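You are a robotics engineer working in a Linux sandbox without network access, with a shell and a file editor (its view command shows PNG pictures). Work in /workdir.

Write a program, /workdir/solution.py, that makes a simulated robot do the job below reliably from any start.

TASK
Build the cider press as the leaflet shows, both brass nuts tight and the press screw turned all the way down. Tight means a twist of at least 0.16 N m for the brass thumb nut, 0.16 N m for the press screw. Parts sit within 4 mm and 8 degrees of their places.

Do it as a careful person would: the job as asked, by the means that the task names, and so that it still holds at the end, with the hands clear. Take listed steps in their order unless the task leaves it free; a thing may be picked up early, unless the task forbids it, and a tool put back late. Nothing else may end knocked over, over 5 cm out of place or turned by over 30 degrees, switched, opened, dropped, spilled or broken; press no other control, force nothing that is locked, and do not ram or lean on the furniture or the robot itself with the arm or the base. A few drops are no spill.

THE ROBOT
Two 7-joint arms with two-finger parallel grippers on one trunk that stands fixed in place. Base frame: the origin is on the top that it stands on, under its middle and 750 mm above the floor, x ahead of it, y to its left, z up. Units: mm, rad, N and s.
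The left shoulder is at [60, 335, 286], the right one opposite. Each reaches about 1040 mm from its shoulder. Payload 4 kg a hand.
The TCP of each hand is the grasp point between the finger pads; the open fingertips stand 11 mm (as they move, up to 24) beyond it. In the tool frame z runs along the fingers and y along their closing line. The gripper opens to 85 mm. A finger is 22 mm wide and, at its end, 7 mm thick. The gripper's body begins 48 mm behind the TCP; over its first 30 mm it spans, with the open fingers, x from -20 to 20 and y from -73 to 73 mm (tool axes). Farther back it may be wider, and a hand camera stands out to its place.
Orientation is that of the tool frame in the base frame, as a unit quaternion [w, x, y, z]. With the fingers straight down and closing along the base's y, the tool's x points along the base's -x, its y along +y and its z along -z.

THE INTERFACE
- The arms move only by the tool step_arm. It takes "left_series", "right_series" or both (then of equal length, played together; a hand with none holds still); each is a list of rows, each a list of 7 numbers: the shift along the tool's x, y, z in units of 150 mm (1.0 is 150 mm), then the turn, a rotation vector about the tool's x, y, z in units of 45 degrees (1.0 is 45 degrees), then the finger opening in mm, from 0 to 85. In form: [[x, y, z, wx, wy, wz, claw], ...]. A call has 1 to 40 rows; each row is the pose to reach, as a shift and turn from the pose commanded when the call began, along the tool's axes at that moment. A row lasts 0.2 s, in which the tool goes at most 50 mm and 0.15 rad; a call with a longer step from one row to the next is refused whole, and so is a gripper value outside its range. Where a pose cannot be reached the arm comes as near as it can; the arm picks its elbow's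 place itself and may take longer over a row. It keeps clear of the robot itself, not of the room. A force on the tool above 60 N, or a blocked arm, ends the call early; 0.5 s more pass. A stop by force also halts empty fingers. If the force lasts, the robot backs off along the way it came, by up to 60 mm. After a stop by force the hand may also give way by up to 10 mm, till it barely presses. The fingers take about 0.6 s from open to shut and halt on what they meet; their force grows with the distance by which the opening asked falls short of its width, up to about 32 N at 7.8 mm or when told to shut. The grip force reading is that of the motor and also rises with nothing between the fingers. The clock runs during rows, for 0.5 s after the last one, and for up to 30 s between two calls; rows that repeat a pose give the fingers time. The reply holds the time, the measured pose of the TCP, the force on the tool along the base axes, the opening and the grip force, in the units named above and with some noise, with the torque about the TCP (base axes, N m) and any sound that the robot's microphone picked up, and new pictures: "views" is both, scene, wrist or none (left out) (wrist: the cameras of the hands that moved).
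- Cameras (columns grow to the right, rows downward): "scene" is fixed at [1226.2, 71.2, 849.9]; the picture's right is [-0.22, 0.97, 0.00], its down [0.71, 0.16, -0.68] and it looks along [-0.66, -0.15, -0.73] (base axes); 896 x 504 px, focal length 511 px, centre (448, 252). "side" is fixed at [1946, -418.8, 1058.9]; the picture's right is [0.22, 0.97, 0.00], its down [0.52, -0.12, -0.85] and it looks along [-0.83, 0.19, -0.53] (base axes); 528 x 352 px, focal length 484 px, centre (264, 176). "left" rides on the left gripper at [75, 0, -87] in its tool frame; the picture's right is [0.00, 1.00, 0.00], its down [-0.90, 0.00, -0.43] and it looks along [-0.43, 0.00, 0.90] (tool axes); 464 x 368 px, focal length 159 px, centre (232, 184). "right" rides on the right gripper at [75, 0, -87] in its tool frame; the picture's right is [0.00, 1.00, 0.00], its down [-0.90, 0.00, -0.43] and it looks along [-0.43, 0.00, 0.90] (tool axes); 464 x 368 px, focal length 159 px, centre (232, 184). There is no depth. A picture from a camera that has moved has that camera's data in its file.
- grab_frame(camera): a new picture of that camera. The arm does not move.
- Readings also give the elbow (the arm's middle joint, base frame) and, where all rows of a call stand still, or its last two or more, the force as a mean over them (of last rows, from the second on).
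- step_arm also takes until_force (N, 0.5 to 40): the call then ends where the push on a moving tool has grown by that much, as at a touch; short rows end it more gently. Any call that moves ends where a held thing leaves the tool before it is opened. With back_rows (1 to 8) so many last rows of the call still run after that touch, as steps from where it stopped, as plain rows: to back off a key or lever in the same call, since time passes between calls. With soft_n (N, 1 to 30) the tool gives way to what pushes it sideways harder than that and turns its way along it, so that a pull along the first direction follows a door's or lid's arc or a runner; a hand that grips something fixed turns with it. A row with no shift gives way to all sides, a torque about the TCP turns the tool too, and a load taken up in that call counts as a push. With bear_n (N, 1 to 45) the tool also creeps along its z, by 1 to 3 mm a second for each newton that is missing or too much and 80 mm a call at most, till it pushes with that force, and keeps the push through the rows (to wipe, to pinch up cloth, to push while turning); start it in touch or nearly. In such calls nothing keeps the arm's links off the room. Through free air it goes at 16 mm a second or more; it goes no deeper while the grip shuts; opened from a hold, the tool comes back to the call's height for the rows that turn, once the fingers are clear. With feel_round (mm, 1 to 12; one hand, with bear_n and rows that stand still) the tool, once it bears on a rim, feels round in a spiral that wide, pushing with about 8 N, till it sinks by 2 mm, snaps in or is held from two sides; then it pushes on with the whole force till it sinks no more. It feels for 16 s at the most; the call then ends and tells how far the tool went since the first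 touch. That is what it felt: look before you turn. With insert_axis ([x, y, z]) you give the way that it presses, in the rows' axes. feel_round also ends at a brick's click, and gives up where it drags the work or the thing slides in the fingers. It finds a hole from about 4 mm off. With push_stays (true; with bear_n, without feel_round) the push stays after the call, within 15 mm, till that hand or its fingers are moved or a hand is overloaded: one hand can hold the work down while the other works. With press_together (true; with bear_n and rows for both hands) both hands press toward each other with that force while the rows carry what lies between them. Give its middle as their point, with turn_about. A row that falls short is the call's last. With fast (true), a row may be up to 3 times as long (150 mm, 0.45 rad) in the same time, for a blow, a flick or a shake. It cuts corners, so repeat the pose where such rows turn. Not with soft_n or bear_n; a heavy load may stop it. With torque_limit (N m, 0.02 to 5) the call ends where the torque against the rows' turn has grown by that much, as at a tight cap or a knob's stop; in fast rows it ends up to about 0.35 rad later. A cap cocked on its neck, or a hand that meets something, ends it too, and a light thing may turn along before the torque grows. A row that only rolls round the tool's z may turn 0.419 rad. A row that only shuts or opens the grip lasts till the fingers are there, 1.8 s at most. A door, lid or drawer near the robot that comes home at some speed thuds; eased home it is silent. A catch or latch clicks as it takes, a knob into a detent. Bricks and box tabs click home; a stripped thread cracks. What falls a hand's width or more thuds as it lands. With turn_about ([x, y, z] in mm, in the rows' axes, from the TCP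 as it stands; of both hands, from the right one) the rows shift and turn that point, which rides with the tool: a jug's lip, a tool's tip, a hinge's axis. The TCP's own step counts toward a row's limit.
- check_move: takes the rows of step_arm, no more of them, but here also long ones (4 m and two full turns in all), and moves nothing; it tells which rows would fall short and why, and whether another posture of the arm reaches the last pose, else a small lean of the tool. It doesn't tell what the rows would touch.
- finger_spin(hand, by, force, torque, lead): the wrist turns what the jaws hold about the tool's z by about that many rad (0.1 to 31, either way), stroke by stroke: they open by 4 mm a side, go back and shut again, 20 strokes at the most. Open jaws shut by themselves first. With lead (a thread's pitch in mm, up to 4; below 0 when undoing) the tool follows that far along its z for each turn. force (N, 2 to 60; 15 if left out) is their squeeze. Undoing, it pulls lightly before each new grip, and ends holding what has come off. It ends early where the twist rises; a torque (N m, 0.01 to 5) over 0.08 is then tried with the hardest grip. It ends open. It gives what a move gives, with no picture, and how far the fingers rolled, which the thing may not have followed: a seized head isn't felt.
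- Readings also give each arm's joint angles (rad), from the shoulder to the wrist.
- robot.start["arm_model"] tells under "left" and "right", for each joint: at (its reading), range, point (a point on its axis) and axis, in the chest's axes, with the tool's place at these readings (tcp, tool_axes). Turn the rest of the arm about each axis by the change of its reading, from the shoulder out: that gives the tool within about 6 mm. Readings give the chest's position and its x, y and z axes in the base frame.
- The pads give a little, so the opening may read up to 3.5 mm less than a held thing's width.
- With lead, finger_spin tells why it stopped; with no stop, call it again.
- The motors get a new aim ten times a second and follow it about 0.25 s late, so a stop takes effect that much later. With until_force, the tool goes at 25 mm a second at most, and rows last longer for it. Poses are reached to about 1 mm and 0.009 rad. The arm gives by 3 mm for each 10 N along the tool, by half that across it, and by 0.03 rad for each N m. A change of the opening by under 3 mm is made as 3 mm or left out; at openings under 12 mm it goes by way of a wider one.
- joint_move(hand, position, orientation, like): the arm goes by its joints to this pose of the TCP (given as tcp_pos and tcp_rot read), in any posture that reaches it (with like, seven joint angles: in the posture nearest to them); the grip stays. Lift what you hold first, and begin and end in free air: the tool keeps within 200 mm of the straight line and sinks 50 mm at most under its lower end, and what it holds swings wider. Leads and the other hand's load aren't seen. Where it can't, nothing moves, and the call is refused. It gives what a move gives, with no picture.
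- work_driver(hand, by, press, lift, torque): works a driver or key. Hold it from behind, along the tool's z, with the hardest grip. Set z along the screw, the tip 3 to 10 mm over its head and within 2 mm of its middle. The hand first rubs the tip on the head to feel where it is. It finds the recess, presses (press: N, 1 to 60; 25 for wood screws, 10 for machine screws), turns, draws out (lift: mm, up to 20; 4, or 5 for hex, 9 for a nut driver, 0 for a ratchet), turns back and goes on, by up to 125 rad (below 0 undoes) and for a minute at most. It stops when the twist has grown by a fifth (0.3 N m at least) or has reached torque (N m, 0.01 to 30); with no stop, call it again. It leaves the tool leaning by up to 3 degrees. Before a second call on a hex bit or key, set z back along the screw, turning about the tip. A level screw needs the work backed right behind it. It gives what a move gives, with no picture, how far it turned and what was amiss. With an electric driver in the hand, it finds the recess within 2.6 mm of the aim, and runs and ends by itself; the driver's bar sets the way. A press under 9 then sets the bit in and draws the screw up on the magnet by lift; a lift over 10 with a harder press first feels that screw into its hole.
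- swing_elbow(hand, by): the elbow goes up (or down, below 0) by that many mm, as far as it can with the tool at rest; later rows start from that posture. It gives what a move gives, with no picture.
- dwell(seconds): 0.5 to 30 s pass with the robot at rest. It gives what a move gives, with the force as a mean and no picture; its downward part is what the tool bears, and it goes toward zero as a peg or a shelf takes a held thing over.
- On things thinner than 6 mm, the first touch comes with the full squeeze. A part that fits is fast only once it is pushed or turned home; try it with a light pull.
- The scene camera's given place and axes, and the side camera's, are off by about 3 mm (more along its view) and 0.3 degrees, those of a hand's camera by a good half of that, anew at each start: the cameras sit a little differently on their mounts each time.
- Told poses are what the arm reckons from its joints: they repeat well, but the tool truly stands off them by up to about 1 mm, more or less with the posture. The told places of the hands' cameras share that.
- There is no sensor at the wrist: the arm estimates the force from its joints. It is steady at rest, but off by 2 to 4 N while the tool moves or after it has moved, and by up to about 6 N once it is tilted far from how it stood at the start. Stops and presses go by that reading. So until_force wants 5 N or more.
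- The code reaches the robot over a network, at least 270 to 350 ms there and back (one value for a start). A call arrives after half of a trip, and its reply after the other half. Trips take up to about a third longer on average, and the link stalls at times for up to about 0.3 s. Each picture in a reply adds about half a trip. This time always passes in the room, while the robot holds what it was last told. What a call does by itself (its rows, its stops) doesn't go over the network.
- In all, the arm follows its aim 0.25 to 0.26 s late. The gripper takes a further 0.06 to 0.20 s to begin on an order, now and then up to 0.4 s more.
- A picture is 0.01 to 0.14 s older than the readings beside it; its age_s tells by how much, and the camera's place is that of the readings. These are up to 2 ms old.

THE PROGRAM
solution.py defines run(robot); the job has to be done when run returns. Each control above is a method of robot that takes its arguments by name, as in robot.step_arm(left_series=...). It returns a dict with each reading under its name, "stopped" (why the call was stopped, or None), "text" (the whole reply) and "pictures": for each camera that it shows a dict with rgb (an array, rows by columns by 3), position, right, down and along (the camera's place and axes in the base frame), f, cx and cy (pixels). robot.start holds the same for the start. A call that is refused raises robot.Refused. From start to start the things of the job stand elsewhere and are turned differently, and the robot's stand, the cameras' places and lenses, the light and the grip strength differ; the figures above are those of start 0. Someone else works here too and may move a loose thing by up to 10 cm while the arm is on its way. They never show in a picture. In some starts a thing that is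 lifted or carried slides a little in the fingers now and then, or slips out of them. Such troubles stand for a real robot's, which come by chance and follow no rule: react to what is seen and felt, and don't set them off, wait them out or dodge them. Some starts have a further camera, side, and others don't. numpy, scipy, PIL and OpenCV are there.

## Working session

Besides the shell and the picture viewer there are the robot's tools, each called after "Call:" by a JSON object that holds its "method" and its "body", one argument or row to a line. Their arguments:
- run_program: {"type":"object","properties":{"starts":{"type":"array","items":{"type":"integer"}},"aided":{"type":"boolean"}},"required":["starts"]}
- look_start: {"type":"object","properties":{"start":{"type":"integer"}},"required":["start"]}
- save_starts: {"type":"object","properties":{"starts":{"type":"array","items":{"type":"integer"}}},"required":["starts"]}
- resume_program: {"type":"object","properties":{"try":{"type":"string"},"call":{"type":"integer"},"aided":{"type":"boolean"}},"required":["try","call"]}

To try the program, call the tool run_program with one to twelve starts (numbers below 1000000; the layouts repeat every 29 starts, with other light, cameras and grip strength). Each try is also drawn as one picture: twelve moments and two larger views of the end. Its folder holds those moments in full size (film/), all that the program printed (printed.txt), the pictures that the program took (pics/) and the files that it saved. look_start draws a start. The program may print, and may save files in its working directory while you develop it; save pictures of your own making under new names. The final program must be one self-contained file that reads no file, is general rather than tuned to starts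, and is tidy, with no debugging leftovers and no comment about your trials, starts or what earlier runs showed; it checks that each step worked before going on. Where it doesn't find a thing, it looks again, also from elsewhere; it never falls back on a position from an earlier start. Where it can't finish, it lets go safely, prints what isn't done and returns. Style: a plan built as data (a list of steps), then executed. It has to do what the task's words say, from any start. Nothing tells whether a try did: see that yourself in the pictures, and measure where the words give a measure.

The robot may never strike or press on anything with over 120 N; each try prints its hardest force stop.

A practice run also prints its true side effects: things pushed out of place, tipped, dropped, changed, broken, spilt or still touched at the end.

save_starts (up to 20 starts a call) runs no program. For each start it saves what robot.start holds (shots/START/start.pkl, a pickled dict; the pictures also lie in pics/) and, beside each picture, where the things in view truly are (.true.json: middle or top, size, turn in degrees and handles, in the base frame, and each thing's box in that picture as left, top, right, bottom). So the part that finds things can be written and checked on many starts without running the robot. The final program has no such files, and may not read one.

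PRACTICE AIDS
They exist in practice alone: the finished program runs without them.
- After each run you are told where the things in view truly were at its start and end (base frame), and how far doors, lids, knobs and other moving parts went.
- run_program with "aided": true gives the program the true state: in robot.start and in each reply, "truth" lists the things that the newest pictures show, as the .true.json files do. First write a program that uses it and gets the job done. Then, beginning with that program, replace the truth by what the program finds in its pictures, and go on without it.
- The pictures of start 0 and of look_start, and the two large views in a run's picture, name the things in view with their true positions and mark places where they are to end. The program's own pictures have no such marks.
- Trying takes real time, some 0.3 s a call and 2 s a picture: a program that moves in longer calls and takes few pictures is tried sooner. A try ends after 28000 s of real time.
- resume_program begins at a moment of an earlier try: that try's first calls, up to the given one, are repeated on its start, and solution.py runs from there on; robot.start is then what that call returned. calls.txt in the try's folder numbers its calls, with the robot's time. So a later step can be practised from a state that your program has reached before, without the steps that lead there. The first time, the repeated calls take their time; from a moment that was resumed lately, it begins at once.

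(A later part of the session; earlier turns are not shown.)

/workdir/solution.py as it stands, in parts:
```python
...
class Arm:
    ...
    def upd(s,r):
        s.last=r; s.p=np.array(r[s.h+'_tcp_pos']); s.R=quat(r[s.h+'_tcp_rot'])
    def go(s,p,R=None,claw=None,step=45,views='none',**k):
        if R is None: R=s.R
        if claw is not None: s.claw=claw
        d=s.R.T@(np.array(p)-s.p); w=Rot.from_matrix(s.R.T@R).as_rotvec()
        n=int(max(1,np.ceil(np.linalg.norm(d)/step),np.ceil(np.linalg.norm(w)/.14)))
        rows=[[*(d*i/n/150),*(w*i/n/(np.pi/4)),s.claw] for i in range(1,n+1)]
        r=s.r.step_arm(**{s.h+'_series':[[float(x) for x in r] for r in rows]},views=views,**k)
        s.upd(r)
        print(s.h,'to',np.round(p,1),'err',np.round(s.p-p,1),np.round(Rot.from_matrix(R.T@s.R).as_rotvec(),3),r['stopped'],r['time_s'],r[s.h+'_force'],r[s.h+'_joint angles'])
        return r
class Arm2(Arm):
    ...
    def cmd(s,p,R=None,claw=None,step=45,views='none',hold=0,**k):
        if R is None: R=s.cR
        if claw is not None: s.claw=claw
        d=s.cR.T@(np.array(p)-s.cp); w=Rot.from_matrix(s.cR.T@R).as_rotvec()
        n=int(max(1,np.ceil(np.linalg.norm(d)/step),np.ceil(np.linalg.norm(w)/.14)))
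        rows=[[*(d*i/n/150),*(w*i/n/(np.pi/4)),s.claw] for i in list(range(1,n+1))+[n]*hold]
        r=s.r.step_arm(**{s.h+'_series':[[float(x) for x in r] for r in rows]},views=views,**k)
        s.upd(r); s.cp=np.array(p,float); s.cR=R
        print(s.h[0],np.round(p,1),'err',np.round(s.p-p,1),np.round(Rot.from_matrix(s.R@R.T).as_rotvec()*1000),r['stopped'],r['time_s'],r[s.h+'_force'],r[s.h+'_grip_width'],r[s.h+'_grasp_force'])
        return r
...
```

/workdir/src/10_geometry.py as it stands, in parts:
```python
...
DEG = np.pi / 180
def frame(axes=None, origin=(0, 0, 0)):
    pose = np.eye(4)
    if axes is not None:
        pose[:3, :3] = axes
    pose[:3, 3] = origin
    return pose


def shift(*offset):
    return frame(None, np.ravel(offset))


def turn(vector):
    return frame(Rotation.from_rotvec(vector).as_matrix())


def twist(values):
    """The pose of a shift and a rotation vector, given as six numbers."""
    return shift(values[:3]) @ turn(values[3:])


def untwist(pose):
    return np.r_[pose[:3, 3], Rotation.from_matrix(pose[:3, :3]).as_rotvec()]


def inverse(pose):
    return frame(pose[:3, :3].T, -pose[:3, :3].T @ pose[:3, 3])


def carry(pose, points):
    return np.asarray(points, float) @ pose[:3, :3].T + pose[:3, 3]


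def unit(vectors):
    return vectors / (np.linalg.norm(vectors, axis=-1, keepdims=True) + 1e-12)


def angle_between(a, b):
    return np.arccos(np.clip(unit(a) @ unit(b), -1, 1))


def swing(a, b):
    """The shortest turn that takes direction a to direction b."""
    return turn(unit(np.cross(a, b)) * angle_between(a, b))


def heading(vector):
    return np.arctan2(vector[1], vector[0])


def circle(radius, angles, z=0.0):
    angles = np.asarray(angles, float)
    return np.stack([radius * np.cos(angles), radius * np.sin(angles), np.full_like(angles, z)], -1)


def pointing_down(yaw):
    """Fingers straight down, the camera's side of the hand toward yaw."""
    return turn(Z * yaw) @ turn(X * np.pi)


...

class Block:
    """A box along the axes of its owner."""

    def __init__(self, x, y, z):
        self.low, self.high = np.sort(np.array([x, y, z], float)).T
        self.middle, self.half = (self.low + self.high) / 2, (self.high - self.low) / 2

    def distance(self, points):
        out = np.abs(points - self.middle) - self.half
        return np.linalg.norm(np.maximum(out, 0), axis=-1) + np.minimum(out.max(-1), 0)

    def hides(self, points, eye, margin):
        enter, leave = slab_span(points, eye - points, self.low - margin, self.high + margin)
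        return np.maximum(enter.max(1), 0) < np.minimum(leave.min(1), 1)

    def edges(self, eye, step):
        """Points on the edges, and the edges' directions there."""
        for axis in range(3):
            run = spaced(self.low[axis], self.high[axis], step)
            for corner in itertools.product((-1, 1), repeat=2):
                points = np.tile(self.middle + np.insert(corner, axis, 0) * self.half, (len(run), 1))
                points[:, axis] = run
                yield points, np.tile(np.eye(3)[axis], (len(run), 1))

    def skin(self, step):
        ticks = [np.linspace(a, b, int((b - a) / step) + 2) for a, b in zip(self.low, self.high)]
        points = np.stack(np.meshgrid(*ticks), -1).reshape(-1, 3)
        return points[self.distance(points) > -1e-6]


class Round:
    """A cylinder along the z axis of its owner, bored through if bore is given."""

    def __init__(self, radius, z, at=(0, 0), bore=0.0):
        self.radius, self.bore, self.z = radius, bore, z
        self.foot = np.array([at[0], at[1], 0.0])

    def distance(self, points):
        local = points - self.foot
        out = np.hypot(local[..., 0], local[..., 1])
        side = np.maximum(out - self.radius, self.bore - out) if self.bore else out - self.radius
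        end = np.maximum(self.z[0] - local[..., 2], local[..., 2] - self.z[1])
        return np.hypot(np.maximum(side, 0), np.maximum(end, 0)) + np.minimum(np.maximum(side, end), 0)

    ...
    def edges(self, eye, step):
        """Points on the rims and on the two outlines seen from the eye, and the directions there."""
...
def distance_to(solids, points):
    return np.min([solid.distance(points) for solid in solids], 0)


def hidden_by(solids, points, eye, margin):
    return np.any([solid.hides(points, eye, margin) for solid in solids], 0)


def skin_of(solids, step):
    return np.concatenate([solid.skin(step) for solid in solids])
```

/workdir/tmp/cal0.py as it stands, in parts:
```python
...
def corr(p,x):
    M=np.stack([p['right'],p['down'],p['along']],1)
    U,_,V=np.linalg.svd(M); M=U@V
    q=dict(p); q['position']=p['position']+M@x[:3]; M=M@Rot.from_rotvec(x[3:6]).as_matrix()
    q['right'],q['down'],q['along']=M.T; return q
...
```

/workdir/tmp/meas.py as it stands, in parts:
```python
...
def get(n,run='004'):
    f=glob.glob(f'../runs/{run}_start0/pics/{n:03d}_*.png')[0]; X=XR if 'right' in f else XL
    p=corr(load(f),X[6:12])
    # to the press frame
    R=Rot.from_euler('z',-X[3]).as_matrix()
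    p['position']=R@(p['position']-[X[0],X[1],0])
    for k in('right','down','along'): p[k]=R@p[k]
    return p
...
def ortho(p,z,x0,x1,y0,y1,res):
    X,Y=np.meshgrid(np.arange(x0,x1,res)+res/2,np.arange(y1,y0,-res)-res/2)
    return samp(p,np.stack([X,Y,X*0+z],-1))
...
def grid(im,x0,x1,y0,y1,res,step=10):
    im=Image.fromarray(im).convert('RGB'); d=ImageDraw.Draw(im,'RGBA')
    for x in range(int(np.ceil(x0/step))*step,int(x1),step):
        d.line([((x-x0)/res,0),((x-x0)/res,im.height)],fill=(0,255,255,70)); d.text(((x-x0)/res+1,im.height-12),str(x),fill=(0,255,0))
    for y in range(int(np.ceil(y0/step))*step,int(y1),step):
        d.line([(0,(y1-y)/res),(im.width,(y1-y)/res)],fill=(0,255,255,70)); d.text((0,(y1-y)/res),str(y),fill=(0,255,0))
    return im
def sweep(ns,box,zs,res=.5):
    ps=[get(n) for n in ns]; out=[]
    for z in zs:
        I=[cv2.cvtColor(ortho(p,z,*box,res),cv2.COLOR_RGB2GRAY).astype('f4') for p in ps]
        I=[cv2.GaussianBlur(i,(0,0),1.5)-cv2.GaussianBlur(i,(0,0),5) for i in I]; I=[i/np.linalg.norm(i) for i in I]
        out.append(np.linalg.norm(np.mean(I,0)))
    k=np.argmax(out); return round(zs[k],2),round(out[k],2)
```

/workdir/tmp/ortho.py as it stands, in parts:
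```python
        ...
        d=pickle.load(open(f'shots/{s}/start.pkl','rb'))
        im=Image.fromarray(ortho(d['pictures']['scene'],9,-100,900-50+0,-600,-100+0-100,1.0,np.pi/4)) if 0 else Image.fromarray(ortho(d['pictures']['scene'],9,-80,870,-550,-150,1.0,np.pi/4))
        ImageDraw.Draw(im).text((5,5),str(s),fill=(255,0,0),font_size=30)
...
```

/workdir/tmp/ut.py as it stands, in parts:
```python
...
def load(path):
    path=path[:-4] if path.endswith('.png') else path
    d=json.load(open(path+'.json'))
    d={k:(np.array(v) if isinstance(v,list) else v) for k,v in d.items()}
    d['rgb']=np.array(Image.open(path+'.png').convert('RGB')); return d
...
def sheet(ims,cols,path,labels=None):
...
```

View /workdir/tmp/a.png

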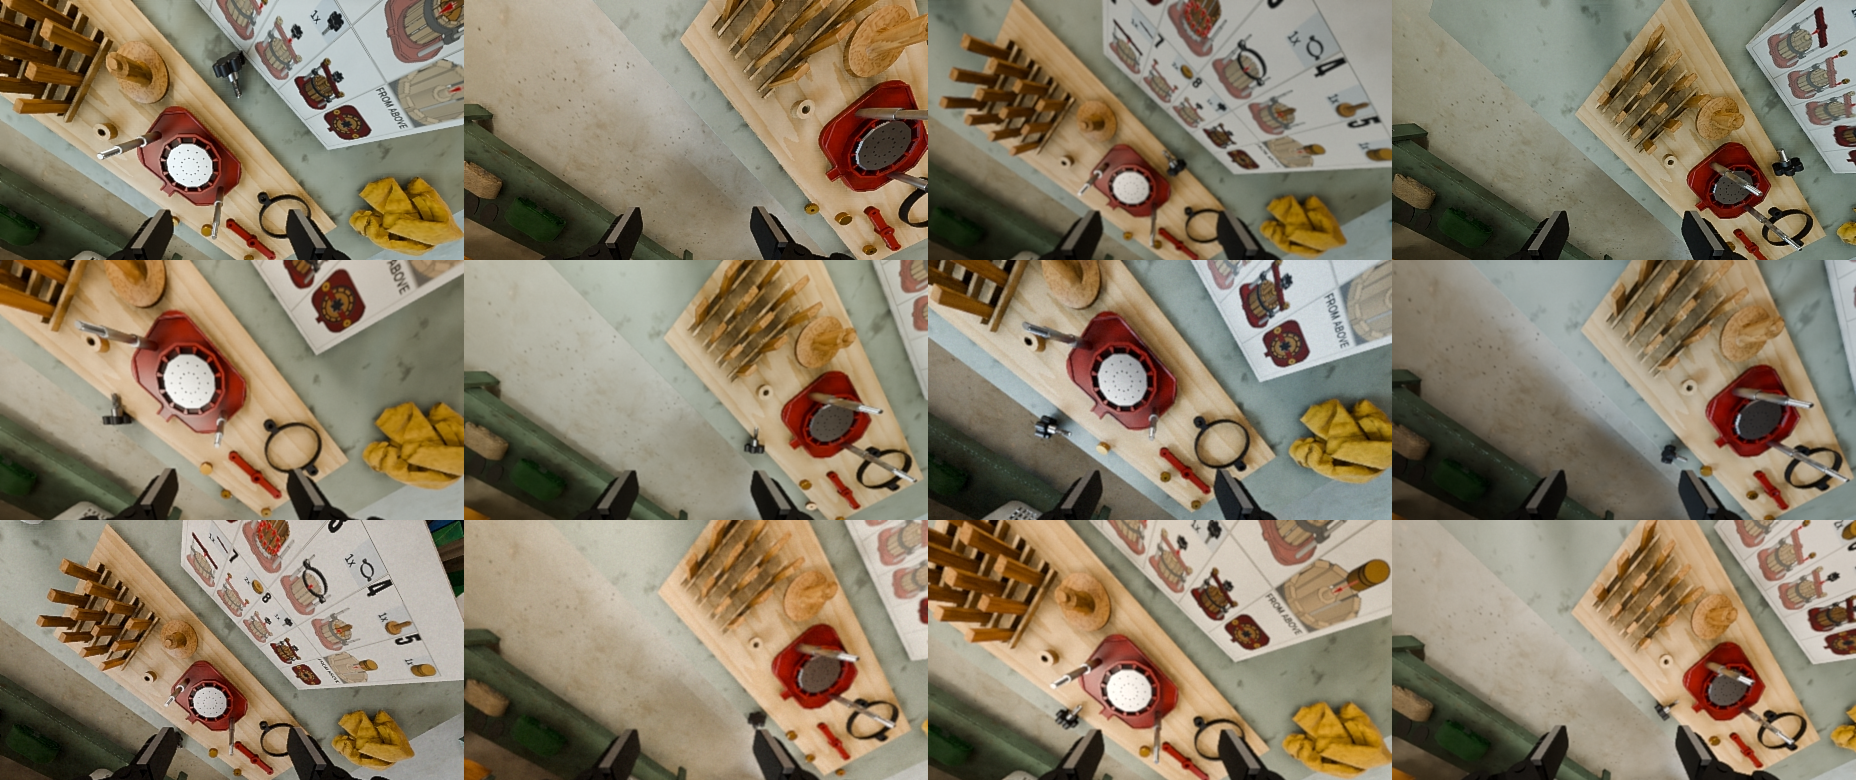

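```bash
cd /workdir/tmp; python3 - <<'EOF'
from meas import *
print('stave top',sweep([22,23,25,27],(-335,-270,-40,0),np.arange(85,110,.25)))
print('rail top',sweep([22,23,27,30],(-255,-220,-112,-95),np.arange(12,45,.25)))
print('stand top',sweep([5,14,19,30,31,33],(-172,-138,-95,-60),np.arange(25,55,.25)))
print('plunger top',sweep([5,14,19,28,31],(-175,-155,55,75),np.arange(85,110,.25)))
print('plunger shoulder',sweep([5,14,19,28,31],(-182,-148,48,82),np.arange(75,95,.25)))
print('plunger disc',sweep([5,14,19,28,31],(-215,-115,15,115),np.arange(10,40,.25)))
print('rim',sweep([5,14,19,11,4,20,12],(-115,115,55,85),np.arange(10,40,.25)))
ims=[]
b=(-260,-100,-120,120)
for n,z in((30,40),(33,40),(28,21),(28,87)):
    ims.append(grid(ortho(get(n),z,*b,.35),*b,.35,20))
sheet(ims,4,'a.png')
EOF
```

```text
stave top (np.float64(85.0), np.float32(0.88))
rail top (np.float64(12.0), np.float32(0.84))
stand top (np.float64(31.75), np.float32(0.96))
plunger top (np.float64(95.75), np.float32(0.76))
plunger shoulder (np.float64(94.75), np.float32(0.64))
plunger disc (np.float64(21.5), np.float32(0.64))
rim (np.float64(28.0), np.float32(0.86))
```

View /workdir/tmp/a.png

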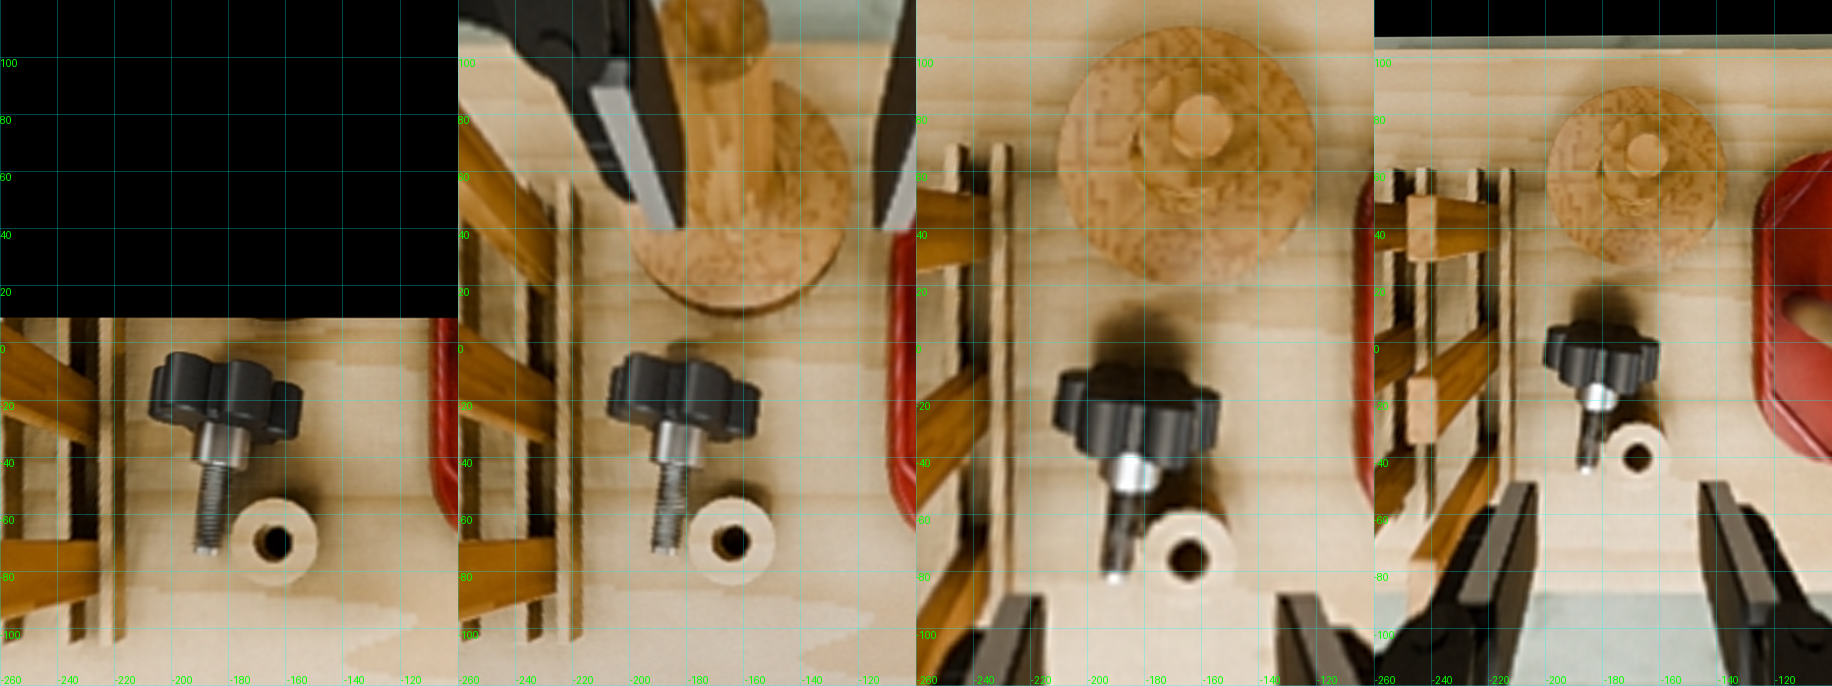

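```bash
cd /workdir; cat > src/20_kit.py <<'EOF'


# ---------------------------------------------------------------- the kit and the hand
# The press frame lies on the table under the middle of the sieve plate, with x through
# the two posts and the spout toward -y. A loose part's frame lies in the middle of its foot.

BOARD_TOP = 9.0
BOARD = Block((-400, 400), (-156, 134), (0, BOARD_TOP))
SIEVE_TOP = 41.0
SLOT_ANGLES = (15 + 30 * np.arange(12)) * DEG
SIEVE_HOLES = np.concatenate([circle(radius, SLOT_ANGLES, SIEVE_TOP) for radius in (18, 34)])
SLOT_RADIUS, SLOT_FLOOR = 52.0, 23.0
POST_PLACES = ((-86.0, 0.0), (86.0, 0.0))
HOOP_SEAT, BEAM_SEAT, POST_TOP = 91.0, 149.0, 177.0
POSTS = [Round(radius, z, at) for at in POST_PLACES
         for radius, z in ((8, (22, HOOP_SEAT)), (6, (HOOP_SEAT, BEAM_SEAT)), (4, (BEAM_SEAT, POST_TOP)))]
TRAY = [Block((-110, 110), (-42, 42), (9, 29)), Block((-76, 76), (-76, 76), (9, 29)),
        Block((-14, 14), (-100, -76), (9, 29)), Round(67, (9, SIEVE_TOP))]
TRAY += [Round(36, (9, 29), at) for at in itertools.product((-74, 74), (-41, 41))]
STAND = Round(15, (9, 39), (-165, -70), bore=6.5)
RACK_COLUMNS, RACK_ROWS = (-239, -281, -323, -365), (-80, -20, 40)
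RAILS = [Block((x + 5.5 * side, x + 11 * side), (-110, 70), (9, 30)) for x in RACK_COLUMNS for side in (-1, 1)]
FIXTURES = [BOARD, STAND] + TRAY + POSTS + RAILS

Kind = namedtuple("Kind", "name solids colour")

STAVE = Kind("stave", [Block((-5, 5), (-11, 11), (0, 88))], "warm")
HOOP = Kind("hoop", [Round(66, (0, 16), bore=61)]
            + [Round(13, (0, 16), at, bore=6.7) for at in POST_PLACES]
            + [Block((63 * side, 76 * side), (-7.5, 7.5), (0, 16)) for side in (-1, 1)], "dark")
PLUNGER = Kind("plunger", [Round(45, (0, 12)), Round(14, (12, 78)), Round(7, (78, 88))], "warm")
CAP = Kind("cap", [Round(16, (0, 16))], "warm")
BEAM = Kind("beam", [Round(17, (0, 18), bore=7.5)]
            + [Round(12.5, (0, 14), at, bore=4.5) for at in POST_PLACES]
            + [Block((12 * side, 80 * side), (-10, 10), (0, 14)) for side in (-1, 1)], "red")
NUT = Kind("nut", [Round(15, (0, 12), bore=4)], "warm")
SCREW = Kind("screw", [Round(20, (44, 60))]
             + [Round(8, (44, 60), at[:2]) for at in circle(20, np.arange(6) * 60 * DEG)]
             + [Round(9, (32, 44)), Round(5, (0, 32))], "dark")

CAMERA_PLACE = np.array([75.0, 0.0, -87.0])
PAD_THICKNESS = 13.5


def fingertip(width):
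    """How far the fingertips stand beyond the TCP at this opening."""
    return np.sqrt(57.15 ** 2 - (width / 2 - 6) ** 2) - 33.0


def finger_solids(width):
    gap, tip, span = width / 2, fingertip(width), 65 + 8 * width / 85
    solids = [Block((-19.5, 19.5), (-span, span), (-95, -46))]
    for side in (-1, 1):
        solids += [Block((-11, 11), (side * gap, side * (gap + PAD_THICKNESS)), (tip - 38, tip)),
                   Block((-14.5, 14.5), (side * gap, side * (gap + 31)), (tip - 52, tip - 36)),
                   Block((-19.5, 19.5), (side * 0.8 * gap, side * min(span, gap + 42)), (-47, tip - 50))]
    return solids


WRIST_SOLIDS = [Round(40, (-150, -92)), Round(46, (-330, -150)), Block((-58, -30), (-19, 19), (-119, -82)),
                Block((38, 101), (-21, 21), (-122, -79)), Block((35, 72), (-46, 46), (-180, -148))]
EOF
cat > src/30_vision.py <<'EOF'


# ---------------------------------------------------------------- seeing

def ramp(values, low, high):
    return np.clip((values - low) / (high - low), 0, 1)


class View:
    """A picture with its camera. Hand is the pose and opening of the gripper that it rides on."""

    def __init__(self, picture, mount=np.eye(4), hand=None):
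        axes = np.array([picture[name] for name in ("right", "down", "along")]).T
        self.told = frame(Rotation.from_matrix(axes).as_matrix(), picture["position"])
        self.pose = self.told @ mount
        self.focal, self.middle = picture["f"], np.array([picture["cx"], picture["cy"]]) - 0.5
        self.rgb = np.asarray(picture["rgb"], np.float32)
        self.hand = hand
        self.layers = {}

    @property
    def eye(self):
        return self.pose[:3, 3]

    def project(self, points, pose=None):
        local = carry(inverse(self.pose if pose is None else pose), points)
        return self.middle + self.focal * local[..., :2] / np.maximum(local[..., 2:], 1)

    def mm_per_pixel(self, point):
        return max((point - self.eye) @ self.pose[:3, 2], 20) / self.focal

    def sees(self, points):
        """Which points are in the picture and not behind the hand."""
        pixels = self.project(points)
        seen = np.all((pixels > 2) & (pixels < np.array(self.rgb.shape[1::-1]) - 3), -1)
        if self.hand:
            into_hand = inverse(self.hand[0])
            seen &= ~hidden_by(finger_solids(self.hand[1]), carry(into_hand, points), carry(into_hand, self.eye), 1.0)
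        return seen

    def layer(self, name):
        if name not in self.layers:
            self.layers[name] = np.asarray(LAYERS[name](self), np.float32)
        return self.layers[name]

    def sample(self, name, pixels):
        flat = np.asarray(pixels, np.float32).reshape(-1, 2)
        image = self.layer(name)
        grid = np.resize(flat, (len(flat) // 1024 + 1, 1024, 2))
        values = cv2.remap(image, grid, None, cv2.INTER_LINEAR)
        return values.reshape((-1,) + image.shape[2:])[:len(flat)].reshape(pixels.shape[:-1] + image.shape[2:])


def smooth_layer(view):
    return cv2.GaussianBlur(view.rgb, (0, 0), 0.6)


def red_layer(view):
    r, g, b = cv2.split(view.layer("smooth"))
    return ramp((r - g - 1.5 * np.maximum(g - b, 0)) / (r + 30), 0.05, 0.25)


def dark_layer(view):
    r, g, b = cv2.split(view.layer("smooth"))
    return ramp(np.maximum(r, g), 125, 75) * ramp((r - b) / (r + 40), 0.35, 0.2)


def warm_layer(view):
    r, g, b = cv2.split(view.layer("smooth"))
    return ramp((r - b) / (r + 15), 0.3, 0.65) * (1 - view.layer("red"))


def slope_layer(view):
    """The change of each colour along the rows and along the columns."""
    return np.dstack([cv2.Scharr(view.layer("smooth"), -1, *order, scale=1 / 32) for order in ((1, 0), (0, 1))])


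def grain_layer(view):
    """The direction of edges as a doubled angle, of unit length where they are clear."""
    across, down = np.split(view.layer("slope"), 2, -1)
    xx, yy, xy = (across ** 2).sum(-1), (down ** 2).sum(-1), (across * down).sum(-1)
    floor = 5 + 0.03 * view.layer("smooth").max(-1)
    return np.dstack([xx - yy, 2 * xy]) / (xx + yy + floor ** 2)[..., None]


LAYERS = {"smooth": smooth_layer, "red": red_layer, "dark": dark_layer, "warm": warm_layer,
          "slope": slope_layer, "grain": grain_layer}


def table_grid(step):
    """Points on the table within the arms' reach."""
    xs, ys = np.meshgrid(np.arange(60, 1000, step), np.arange(-520, 560, step), indexing="ij")
    return np.stack([xs, ys, 0 * xs], -1).astype(float)


def colour_map(views, colour, points):
    """How much each point has this colour, as a mean over the views that see it."""
    flat = points.reshape(-1, 3)
    weights = np.array([view.sees(flat) for view in views])
    values = np.array([view.sample(colour, view.project(flat)) for view in views])
    return ((weights * values).sum(0) / np.maximum(weights.sum(0), 1)).reshape(points.shape[:-1])


def find_press(views):
    """The rough pose of the press, by the shape of its red tray; None if it is not seen."""
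    step = 4
    grid = table_grid(step)
    red = colour_map(views, "red", grid + 28 * Z).astype(np.float32)
    ticks = np.arange(-136, 137, step)
    patch = np.stack(np.meshgrid(ticks, ticks, [25.0], indexing="ij"), -1)[:, :, 0]
    best_match, best_pose = 0.45, None
    for yaw in np.arange(0, 360, 3) * DEG:
        shape = (distance_to(TRAY, carry(turn(-Z * yaw), patch)) < 0) & (np.hypot(patch[..., 0], patch[..., 1]) > 48)
        match = cv2.matchTemplate(red + 1e-3 * np.indices(red.shape, np.float32).sum(0) % 2e-3,
                                  shape.astype(np.float32), cv2.TM_CCOEFF_NORMED)
        place = np.array(np.unravel_index(match.argmax(), match.shape)) + len(ticks) // 2
        if match.max() > best_match:
            best_match, best_pose = match.max(), shift(grid[tuple(place)]) @ turn(Z * yaw)
    return best_pose


def find_sieve_holes(view, press, reach):
    """Which of the sieve's holes are seen, and at which pixels; they may be off by reach (mm)."""
    scale = view.mm_per_pixel(carry(press, SIEVE_TOP * Z))
    size = max(0.9, 1.2 / scale)
    spots = ndimage.gaussian_laplace(np.log(view.rgb.mean(-1) + 20), size) * size ** 2
    view.layers["spots"] = np.clip(spots, -0.05, 0.05).astype(np.float32)
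    ticks = np.arange(-reach, reach + 0.1, 0.75)
    offsets = np.stack(np.meshgrid(ticks, ticks, [0.0]), -1).reshape(-1, 1, 3)
    trials = np.concatenate([carry(press, carry(turn(Z * yaw), SIEVE_HOLES) + offsets)
                             for yaw in np.arange(-reach, reach + 0.1, 1.5) * 0.7 * DEG])
    holes = trials[view.sample("spots", view.project(trials)).sum(1).argmax()]
    seen, found = [], []
    for index in np.flatnonzero(view.sees(holes)):
        column, row = np.round(view.project(holes[index])).astype(int)
        down, across = np.unravel_index(spots[row - 1:row + 2, column - 1:column + 2].argmax(), (3, 3))
        around = spots[row + down - 2:row + down + 1, column + across - 2:column + across + 1]
        if around.shape == (3, 3) and around[1, 1] >= max(around.max(), 0.012):
            seen.append(index)
            found.append([column + across - 1 + peak_offset(*around[1]), row + down - 1 + peak_offset(*around[:, 1])])
    return np.array(seen, int), np.reshape(found, (-1, 2))


def peak_offset(before, at, after):
    return np.clip((after - before) / 2 / np.maximum(2 * at - before - after, 1e-9), -1, 1)


def fit_sieve(views, press, mount, reach, mount_play=1e-3):
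    """The press's pose and the camera's error on its mount, from the sieve's holes; None if too few fit."""
    sightings = [(view, *find_sieve_holes(view, press, reach)) for view in views]
    sightings = [sighting for sighting in sightings if len(sighting[1]) >= 10]
    if len(sightings) < 0.7 * len(views):
        return None

    def poses(values):
        return press @ shift(*values[:2], 0) @ turn(Z * values[2]), mount @ twist(values[3:])

    def misses(values):
        new_press, new_mount = poses(values)
        return np.concatenate([(view.project(carry(new_press, SIEVE_HOLES[seen]), view.told @ new_mount) - found).ravel()
                               for view, seen, found in sightings]
                              + [values[3:] / mount_play / np.repeat([4.0, 0.008], 3)])

    fit = optimize.least_squares(misses, np.zeros(9), loss="soft_l1", f_scale=0.25, x_scale="jac")
    return poses(fit.x) if np.percentile(np.abs(fit.fun), 75) < 0.45 else None


Outline = namedtuple("Outline", "points normals inward")


def outline(solids, pose, view, screens=()):
    """The edges that the view should show: points in the part's frame, their normals in the picture,
    and the side on which the part lies (0 where it lies on both). Screens are (pose, solids) in the way."""
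    eye = carry(inverse(pose), view.eye)
    scale = view.mm_per_pixel(pose[:3, 3])
    points, ways = [], []
    for solid in solids:
        own, way = map(np.concatenate, zip(*solid.edges(eye, max(2.0, 2.2 * scale))))
        others = [other for other in solids if other is not solid]
        free = distance_to(others, own) > 0.05 if others else np.ones(len(own), bool)
        points.append(own[free])
        ways.append(way[free])
    points, ways = np.concatenate(points), np.concatenate(ways)
    sight = unit(eye - points)
    keep = ~hidden_by(solids, points, eye, -0.2) & (np.abs((sight * ways).sum(1)) < 0.97)
    keep &= view.sees(carry(pose, points))
    for screen_pose, screen in screens:
        into = inverse(screen_pose)
        keep &= ~hidden_by(screen, carry(into @ pose, points), carry(into, view.eye), 0.5)
    points, ways, sight = points[keep], ways[keep], sight[keep]
    pixels = view.project(carry(pose, points))
    normals = unit(view.project(carry(pose, points + 0.1 * ways)) - pixels) @ np.array([[0, 1], [-1, 0]])
    aside = unit(np.cross(ways, sight))
    aside *= np.sign(((view.project(carry(pose, points + 0.1 * aside)) - pixels) * normals).sum(1))[:, None]
    covered = [hidden_by(solids, eye + 3 * (points + side * aside - eye), eye, 0) for side in (1.2, -1.2)]
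    return Outline(points, normals, covered[0].astype(int) - covered[1])


def match_edges(view, pixels, normals, inward, colour, reach):
    """How far along each normal the best edge lies, and how clear it is."""
    steps = np.arange(-reach - 0.5, reach + 0.6, 0.5)
    track = pixels[:, None] + steps[:, None] * normals[:, None]
    ahead, behind = (view.sample("smooth", track + side * normals[:, None]) for side in (0.7, -0.7))
    strength = np.linalg.norm(ahead - behind, axis=-1)
    doubled = np.stack([normals[:, 0] ** 2 - normals[:, 1] ** 2, 2 * normals[:, 0] * normals[:, 1]], -1)
    clear = np.maximum((view.sample("grain", track) * doubled[:, None]).sum(-1), 0)
    if colour:
        inside, outside = (view.sample(colour, track + side * (inward[:, None] * normals)[:, None]) for side in (1.5, -1.5))
        clear *= np.where(inward[:, None], ramp(inside - outside, -0.6, 0.3), 0.5)
    peak = (strength[:, 1:-1] >= strength[:, :-2]) & (strength[:, 1:-1] >= strength[:, 2:])
    merit = peak * (clear * np.sqrt(strength) * np.exp(-0.8 * (steps / reach) ** 2))[:, 1:-1]
    rows, best = np.arange(len(pixels)), merit.argmax(1) + 1
    offsets = steps[best] + 0.5 * peak_offset(*(strength[rows, best + k] for k in (-1, 0, 1)))
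    return offsets, clear[rows, best] * (merit.max(1) > 0)


Fit = namedtuple("Fit", "pose support")


def refine(kind, pose, views, play, reaches=(3.5, 2.5, 2, 1.5, 1.5), screens=()):
    """Moves the part's model until its edges lie on those of the pictures. Play is how far it may be off
    along and about its own axes. Support is the share of its edges that are then borne out."""
    start, support = pose, 0.0
    firmness = np.diag(np.r_[1 / np.square(play), 1 / 0.3 ** 2])
    for reach in reaches:
        slopes, offsets, clears = [], [], []
        for view in views:
            points, normals, inward = outline(kind.solids, pose, view, screens)
            if len(points) < 6:
                continue
            pixels = view.project(carry(pose, points))
            offset, clear = match_edges(view, pixels, normals, inward, kind.colour, reach)
            pull = np.stack([((view.project(carry(pose, points + 0.01 * axis)) - pixels) * normals).sum(1) / 0.01
                             for axis in np.eye(3)], 1)
            slopes.append(np.c_[pull, np.cross(points, pull), inward])
            offsets.append(offset)
            clears.append(clear)
        if not slopes:
            return Fit(start, 0.0)
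        slopes, offsets, clears = map(np.concatenate, (slopes, offsets, clears))
        moved, step = np.r_[untwist(inverse(start) @ pose), 0], np.zeros(7)
        for tolerance in np.geomspace(reach, 0.25 * reach, 5):
            weights = clears / (1 + ((offsets - slopes @ step) / tolerance) ** 2) ** 2
            step = np.linalg.solve(slopes.T * weights @ slopes + firmness, slopes.T * weights @ offsets - firmness @ moved)
        pose = pose @ twist(step[:6])
        support = np.mean(ramp(clears, 0.05, 0.4) * np.exp(-((offsets - slopes @ step) / 0.7) ** 2))
    return Fit(pose, support)
EOF
cat > src/40_arm.py <<'EOF'


# ---------------------------------------------------------------- moving

UPPER_ARM, FOREARM, WRIST_TO_TCP = 421.0, 314.0, 310.0


def between(start, end, share, whole_turns=0):
    """The pose at this share of the way: the tool's axis swings evenly while the tool rolls about it."""
    lean = swing(start[:3, 2], end[:3, 2])
    rolled = (lean[:3, :3] @ start[:3, :3]).T @ end[:3, 0]
    pose = turn(untwist(lean)[3:] * share) @ frame(start[:3, :3]) @ turn(Z * share * (heading(rolled) + 2 * np.pi * whole_turns))
    return frame(pose[:3, :3], start[:3, 3] + share * (end[:3, 3] - start[:3, 3]))


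class Arm:
    """One arm with its hand and camera."""

    def __init__(self, robot, side):
        self.robot, self.side = robot, side
        model = robot.start["arm_model"][side]
        self.shoulder = np.add(robot.start["chest position"], model["point"][1])
        self.roll_sense = np.sign(np.dot(model["axis"][6], model["tool_axes"][2]))
        self.mount = np.eye(4)
        self.read(robot.start)
        self.aim, self.doubt = self.pose, 0.5
        self.opening = min(self.width, 85.0)

    def read(self, reply):
        w, x, y, z = reply[self.side + "_tcp_rot"]
        self.pose = frame(Rotation.from_quat([x, y, z, w]).as_matrix(), reply[self.side + "_tcp_pos"])
        self.width = reply[self.side + "_grip_width"]
        self.force = np.array(reply[self.side + "_force"])
        self.joints = np.array(reply[self.side + "_joint angles"])
        self.reply = reply

    def view(self, reply=None):
        """The hand camera's picture in this reply, else a new one."""
        reply = reply or self.robot.grab_frame(camera=self.side)
        return View(reply["pictures"][self.side], self.mount, (self.pose, self.width))

    def posture(self, pose):
        """With the elbow up: the distance from shoulder to wrist, the wrist's bend and its roll."""
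        axis = pose[:3, 2]
        reach = pose[:3, 3] - WRIST_TO_TCP * axis - self.shoulder
        length = np.linalg.norm(reach)
        opening = np.arccos(np.clip((length ** 2 + FOREARM ** 2 - UPPER_ARM ** 2) / (2 * length * FOREARM), -1, 1))
        forearm = carry(turn(unit(np.cross(Z, reach)) * opening), unit(reach))
        return length, angle_between(forearm, axis), -heading(pose[:3, :3].T @ forearm)

    def ease(self, pose):
        """How well the arm reaches this pose: below 0 not at all, 1 with room to spare."""
        length, bend, roll = self.posture(pose)
        return min(1, (722 - length) / 60, (length - 255) / 30, (bend - 0.3) / 0.3, (1.95 - bend) / 0.2,
                   (2.75 - abs(roll)) / 0.5)

    def leg(self, start, end, stride, roll=None):
        """Poses from start to end, rolling the way that keeps the wrist off its stop."""
        if roll is None:
            roll = self.posture(start)[2]
        plain = heading((swing(start[:3, 2], end[:3, 2])[:3, :3] @ start[:3, :3]).T @ end[:3, 0])
        turns = round((self.posture(end)[2] - roll - plain) / (2 * np.pi))
        turned = np.hypot(plain + 2 * np.pi * turns, angle_between(start[:3, 2], end[:3, 2]))
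        count = max(1, int(np.ceil(max(np.linalg.norm(end[:3, 3] - start[:3, 3]) / stride, turned / 0.14))))
        return [between(start, end, (k + 1) / count, turns) for k in range(count)]

    def path(self, stops, stride=40.0):
        """Poses from the present aim through the stops."""
        poses, roll = [self.aim], self.joints[6] * self.roll_sense
        for stop in stops:
            poses += self.leg(poses[-1], stop, stride, roll)
            roll = None
        return poses[1:]

    def play(self, poses, look=False, **options):
        """Runs through the poses, in as many calls as it takes. Returns why it stopped early, or None."""
        while poses:
            moves = [untwist(inverse(self.aim) @ pose) for pose in poses[:40]]
            count = next((k for k, move in enumerate(moves) if np.linalg.norm(move[3:]) > 2.8), len(moves))
            rows = [[*(move[:3] / 150).tolist(), *(move[3:] / (45 * DEG)).tolist(), float(self.opening)]
                    for move in moves[:count]]
            end, poses = poses[count - 1], poses[count:]
            reply = self.robot.step_arm(views="wrist" if look and not poses else "none",
                                        **{self.side + "_series": rows}, **options)
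            self.follow(reply, end, yielding=bool({"bear_n", "soft_n"} & set(options)))
            if reply["stopped"]:
                return reply["stopped"]
        return None

    def follow(self, reply, wanted=None, yielding=False):
        """Keeps track of the pose that the arm is commanded to, from which the next rows count."""
        self.read(reply)
        off = None if wanted is None else untwist(inverse(wanted) @ self.pose)
        if off is None or yielding or reply["stopped"] or np.abs(off / np.repeat([3, 0.03], 3)).max() > 1:
            self.aim, self.doubt = self.pose, 1.0
        else:
            self.doubt = min(1.0, self.doubt + np.linalg.norm(wanted[:3, 3] - self.aim[:3, 3]) / 800)
            self.aim = wanted @ twist(off * self.doubt)
            self.doubt = max(0.2, self.doubt / (1 + self.doubt))

    def move(self, *stops, stride=40.0, look=False, **options):
        poses = self.path(stops, stride)
        return self.play(poses + poses[-1:] * look, look, **options)

    def grip(self, opening, look=False):
        self.opening = opening
        return self.play([self.aim], look)
EOF
cat > src/dev_collect.py <<'EOF'

import pickle
def camera_at(eye, yaw, lean=0.0):
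    pose = pointing_down(yaw) @ turn(Y * lean)
    return frame(pose[:3, :3], eye - pose[:3, :3] @ CAMERA_PLACE)

def run(robot):
    L, R = Arm(robot, "left"), Arm(robot, "right")
    views = [View(p, hand=(a.pose, a.width) if a else None) for p, a in
             ((p, {"left": L, "right": R}.get(n)) for n, p in robot.start["pictures"].items())]
    press = find_press(views)
    yaw0 = heading(press[:3, 0])
    print(np.round(untwist(press), 3))
    data = {}
    L.opening = R.opening = 20
    L.move(shift(420, 430, 380) @ pointing_down(1.5))
    for A in (R, L):
        vs = []
        def look(u, v, h, yaw, lean=0):
            pose = camera_at(carry(press, (u, v, h)), yaw0 + yaw * DEG, lean * DEG)
            s = A.move(pose, look=True)
            print(A.side, u, v, h, yaw, s, np.round(A.posture(pose), 2), A.joints, np.round(untwist(inverse(pose) @ A.pose), 3), A.force)
            vs.append(A.view(A.reply))
        A.move(shift(0, 0, 330 - A.pose[2, 3]) @ A.aim)
        look(0, 0, 400, 180 * (A is L))
        look(0, 30, 330, 90 if A is R else 110)
        look(0, 20, 220, 90 if A is R else 110)
        look(0, 30, 330, 90 if A is R else 110) if 0 else A.move(shift(0, 0, 110) @ A.aim)
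        look(0, -30, 330, -90)
        look(0, -20, 220, -90)
        A.move(shift(0, 0, 110) @ A.aim)
        fit = fit_sieve(vs[1:2], press, A.mount, 12)
        if fit: fit = fit_sieve(vs, fit[0], A.mount, 6, 1)
        if fit:
            press, A.mount = fit
            print("FIT", np.round(untwist(press), 4), np.round(untwist(A.mount), 4))
        else: print("NOFIT")
        for v in vs: v.pose = v.told @ A.mount
        if A is R:
            look(-170, -80, 330, -90)
            look(-300, -60, 300, -90)
            look(-300, 0, 300, 0)
            look(-120, -40, 330, 60)
            A.move(shift(400, -430, 380) @ pointing_down(0.0))
        else:
            look(200, -90, 330, -90)
            look(300, -100, 300, 180, -15)
            look(340, 0, 300, 180, -15)
            look(260, 20, 220, -90)
        data[A.side] = (press, A.mount, [dict(told=v.told, pose=v.pose, rgb=v.rgb.astype("u1"), hand=v.hand, f=v.focal) for v in vs])
    pickle.dump(data, open("data.pkl", "wb"))
EOF
cat src/[1-4]0_*.py src/dev_collect.py > solution.py
cat > tmp/t_base.py <<'EOF'
import sys,pickle,json,time,glob; sys.path.insert(0,'/workdir/tmp')
for f in sorted(glob.glob('/workdir/src/[1-4]0_*.py')): exec(open(f).read())
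class Rb: pass
for s in range(29):
    d=pickle.load(open(f'/workdir/shots/{s}/start.pkl','rb')); r=Rb(); r.start=d
    L,R=Arm(r,'left'),Arm(r,'right')
    views=[View(p, hand=(a.pose, a.width) if a else None) for p, a in ((p, {"left": L, "right": R}.get(n)) for n, p in d["pictures"].items())]
    t=time.time(); p=find_press(views)
    st=json.load(open(f'/workdir/shots/{s}/pics/000_scene.true.json'))['things'][0]['centre']
    print(s,np.round(p[:2,3]-st[:2]-[201.3,314.9]),round(heading(p[:3,0])/DEG),round(time.time()-t,1),np.round(L.posture(L.pose),2),L.joints[5:]*[1,L.roll_sense],np.round(R.posture(R.pose),2),R.joints[5:]*[1,R.roll_sense])
EOF
python3 tmp/t_base.py
```

```text
0 [-0.  1.] 45 0.6 [552.39   1.37   2.63] [1.389 2.433] [527.03   1.36  -3.06] [ 1.531 -2.477]
1 [-4. -6.] 48 0.5 [552.88   1.38   2.95] [1.466 2.553] [511.91   1.16   3.14] [1.237 2.74 ]
2 [4. 5.] 42 0.5 [546.74   1.36   2.65] [1.384 2.456] [508.16   1.25  -3.04] [ 1.499 -2.33 ]
3 [-0. -2.] 45 0.5 [562.42   1.46   2.67] [1.478 2.477] [517.3    1.17   3.14] [ 1.55 -2.34]
4 [-0.  1.] 48 0.5 [542.73   1.26   2.59] [1.272 2.428] [512.91   1.2    3.09] [1.323 2.594]
5 [-0.  1.] 45 0.5 [652.26   1.55   2.6 ] [1.553 2.51 ] [515.52   1.29  -3.05] [ 1.511 -2.386]
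6 [-0. -3.] 48 0.5 [536.25   1.48   2.5 ] [1.478 2.45 ] [515.54   1.31  -3.06] [ 1.52 -2.41]
7 [-0.  1.] 45 0.5 [606.64   1.55   2.56] [1.552 2.485] [535.25   1.45  -2.79] [ 1.501 -2.464]
8 [-0.  1.] 45 0.5 [609.34   1.37   2.66] [1.396 2.464] [518.     1.34  -3.09] [ 1.534 -2.463]
9 [-0. -2.] 45 0.5 [538.3    1.43   2.75] [1.44  2.606] [511.79   1.16   3.14] [1.213 2.808]
10 [-0.  1.] 45 0.5 [622.36   1.59   2.52] [1.592 2.527] [503.38   1.44  -2.91] [ 1.595 -2.279]
11 [-0. -2.] 48 0.6 [520.72   1.28   2.69] [1.299 2.494] [538.54   1.3    3.14] [1.37  2.779]
12 [-0.  2.] 42 0.6 [520.49   1.42   2.82] [1.511 2.354] [516.26   1.16   3.14] [ 1.19  -2.908]
13 [-0.  1.] 45 0.5 [530.81   1.39   2.46] [1.395 2.414] [466.25   1.32  -2.95] [ 1.497 -2.278]
14 [-0. -3.] 45 0.5 [551.94   1.46   2.44] [1.466 2.388] [538.19   1.25   3.09] [1.389 2.587]
15 [ 4. -2.] 42 0.6 [497.23   1.24   2.76] [1.264 2.55 ] [535.72   1.29   3.14] [1.419 2.641]
16 [ 4. -3.] 45 0.5 [622.13   1.43   2.65] [1.452 2.485] [517.57   1.31  -3.05] [ 1.515 -2.402]
17 [-0.  1.] 45 0.5 [531.33   1.26   2.63] [1.272 2.438] [500.83   1.38   3.07] [ 1.56  -2.555]
18 [-4. -3.] 45 0.5 [539.     1.43   2.46] [1.433 2.4  ] [456.02   1.15   3.1 ] [1.318 2.473]
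19 [-0. -3.] 45 0.5 [640.22   1.54   2.65] [1.567 2.445] [519.67   1.26  -2.99] [ 1.405 -2.452]
20 [4. 5.] 45 0.5 [593.76   1.5    2.57] [1.496 2.487] [498.25   1.43  -2.92] [ 1.592 -2.286]
21 [-0. -2.] 45 0.5 [545.14   1.45   2.45] [1.445 2.407] [517.45   1.16   3.14] [ 1.497 -2.386]
22 [-0. -2.] 48 0.5 [516.11   1.24   2.68] [1.262 2.454] [529.72   1.4   -2.76] [ 1.436 -2.484]
23 [-0. -3.] 42 0.5 [586.91   1.47   2.57] [1.471 2.477] [489.53   1.45  -2.98] [ 1.618 -2.314]
24 [-0. -2.] 48 0.5 [517.59   1.33   2.74] [1.344 2.562] [511.56   1.16   3.14] [1.342 2.541]
25 [ 1. -1.] 48 0.5 [526.21   1.36   2.74] [1.384 2.534] [511.62   1.16   3.14] [1.337 2.55 ]
26 [-0.  1.] 45 0.5 [546.28   1.35   2.65] [1.375 2.443] [499.79   1.23  -3.06] [ 1.506 -2.328]
27 [-0.  1.] 45 0.6 [556.71   1.48   2.43] [1.484 2.409] [544.41   1.43  -3.05] [ 1.55  -2.555]
28 [3. 2.] 45 0.5 [532.65   1.39   2.44] [1.388 2.389] [555.68   1.43  -2.98] [ 1.552 -2.503]
```

```bash
cd /workdir; cat > src/50_bench.py <<'EOF'


# ---------------------------------------------------------------- keeping clear

WRIST_SKIN = skin_of(WRIST_SOLIDS, 13)


def hand_skin(width, load=None):
    """Points on the hand and on its load (kind, pose in the hand), each with the room to keep round it."""
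    parts = [(WRIST_SKIN, 5.0), (skin_of(finger_solids(width), 5.5), 0.0)]
    if load:
        parts.append((carry(load[1], skin_of(load[0].solids, 6)), 0.0))
    return np.concatenate([np.c_[points, np.full(len(points), room)] for points, room in parts])


class Bench:
    """What is known to stand where: name -> (pose, solids)."""

    def __init__(self):
        self.things = {}

    def room(self, skin, poses, ignore=(), enough=20.0):
        """The least distance between the skin, at any of these poses, and the table or a thing on it."""
        points = np.concatenate([carry(pose, skin[:, :3]) for pose in poses])
        keep = np.tile(skin[:, 3], len(poses))
        low = points[:, 2] < 300
        points, keep = points[low], keep[low]
        least = enough if "table" in ignore else np.min(points[:, 2] - keep, initial=enough)
        for name, (pose, solids) in self.things.items():
            if name in ignore or not len(points):
                continue
            local = carry(inverse(pose), points)
            bounds = Block(*np.stack([local.min(0), local.max(0)], 1))
            for solid in solids:
                if solid.within(bounds, least + 5):
                    least = min(least, (solid.distance(local) - keep).min())
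        return least
EOF
python3 - <<'EOF'
p='/workdir/src/10_geometry.py'; s=open(p).read()
s=s.replace('''class Block:
    """A box along the axes of its owner."""

    def __init__(self, x, y, z):
        self.low, self.high = np.sort(np.array([x, y, z], float)).T
        self.middle, self.half = (self.low + self.high) / 2, (self.high - self.low) / 2
''','''class Block:
    """A box along the axes of its owner."""

    def __init__(self, x, y, z):
        self.low, self.high = np.sort(np.array([x, y, z], float)).T
        self.middle, self.half = (self.low + self.high) / 2, (self.high - self.low) / 2

    def within(self, other, gap):
        return np.all(np.abs(self.middle - other.middle) < self.half + other.half + gap)
''')
s=s.replace('''class Round:
    """A cylinder along the z axis of its owner, bored through if bore is given."""

    def __init__(self, radius, z, at=(0, 0), bore=0.0):
''','''class Round(Block):
    """A cylinder along the z axis of its owner, bored through if bore is given."""

    def __init__(self, radius, z, at=(0, 0), bore=0.0):
        super().__init__((at[0] - radius, at[0] + radius), (at[1] - radius, at[1] + radius), z)
''')
open(p,'w').write(s)
EOF
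cat > src/dev_collect.py <<'EOF'

import pickle
def camera_at(eye, yaw, lean=0.0):
    pose = pointing_down(yaw) @ turn(Y * lean)
    return frame(pose[:3, :3], eye - pose[:3, :3] @ CAMERA_PLACE)

def run(robot):
    L, R = Arm(robot, "left"), Arm(robot, "right")
    views = [View(p, hand=(a.pose, a.width) if a else None) for p, a in
             ((p, {"left": L, "right": R}.get(n)) for n, p in robot.start["pictures"].items())]
    press = find_press(views)
    B = Bench(); B.things["press"] = (press, FIXTURES)
    B.things["any"] = (np.eye(4), [Block((-1000,2000),(-1000,1000),(0,95))])
    yaw0 = heading(press[:3, 0])
    data = {}
    L.opening = R.opening = 20
    L.move(shift(400, 440, 380) @ pointing_down(-1.0))
    skin = hand_skin(20)
    for A in (R, L):
        vs = []
        out = heading(press[:3, 3] - A.shoulder)
        def look(u, v, h, yaw, lean=0):
            pose = camera_at(carry(press, (u, v, h)), yaw * DEG, lean * DEG)
            while B.room(skin, [pose]) < 12: pose = shift(0, 0, 10) @ pose
            up = lambda p: shift(0, 0, max(0, 230 - p[2, 3])) @ p
            s = A.move(up(A.aim), up(pose), pose, look=True)
            print(A.side, u, v, round(pose[2,3]+87), round(yaw), s, np.round(A.posture(pose), 2), A.joints[[2,5,6]], np.round(untwist(inverse(pose) @ A.pose), 3)[:3], A.force)
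            vs.append(A.view(A.reply))
        A.move(shift(0, 0, 330 - A.pose[2, 3]) @ A.aim)
        sgn = np.sign(A.joints[6] * A.roll_sense)
        look(0, 0, 340, out / DEG - sgn * 110)
        A.follow(robot.swing_elbow(hand=A.side, by=200))
        look(0, 0, 220, out / DEG - sgn * 100)
        look(0, 0, 220, out / DEG)
        look(0, 0, 220, out / DEG + sgn * 100)
        look(0, 0, 380, out / DEG + sgn * 70, 15)
        fit = fit_sieve(vs[:1], press, A.mount, 12)
        if fit: fit = fit_sieve(vs, fit[0], A.mount, 6, 1)
        if fit:
            press, A.mount = fit
            print("FIT", np.round(untwist(press), 4), np.round(untwist(A.mount), 4))
        else: print("NOFIT")
        for v in vs: v.pose = v.told @ A.mount
        y0 = yaw0 / DEG
        if A is R:
            look(-170, -100, 330, y0-90)
            look(-300, -80, 300, y0-90)
            look(-260, 0, 300, y0)
            look(-120, -40, 330, y0+60)
            A.move(shift(400, -440, 380) @ pointing_down(1.0))
        else:
            look(200, -110, 330, y0-90)
            look(260, 20, 240, y0-90)
            look(300, -100, 300, y0+200, -15)
            look(340, 0, 300, y0+200, -15)
        data[A.side] = (press, A.mount, [dict(told=v.told, pose=v.pose, rgb=v.rgb.astype("u1"), hand=v.hand, f=v.focal) for v in vs])
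    pickle.dump(data, open("data.pkl", "wb"))
EOF
cat src/[1-5]0_*.py src/dev_collect.py > solution.py
```

```text
(no output)
```

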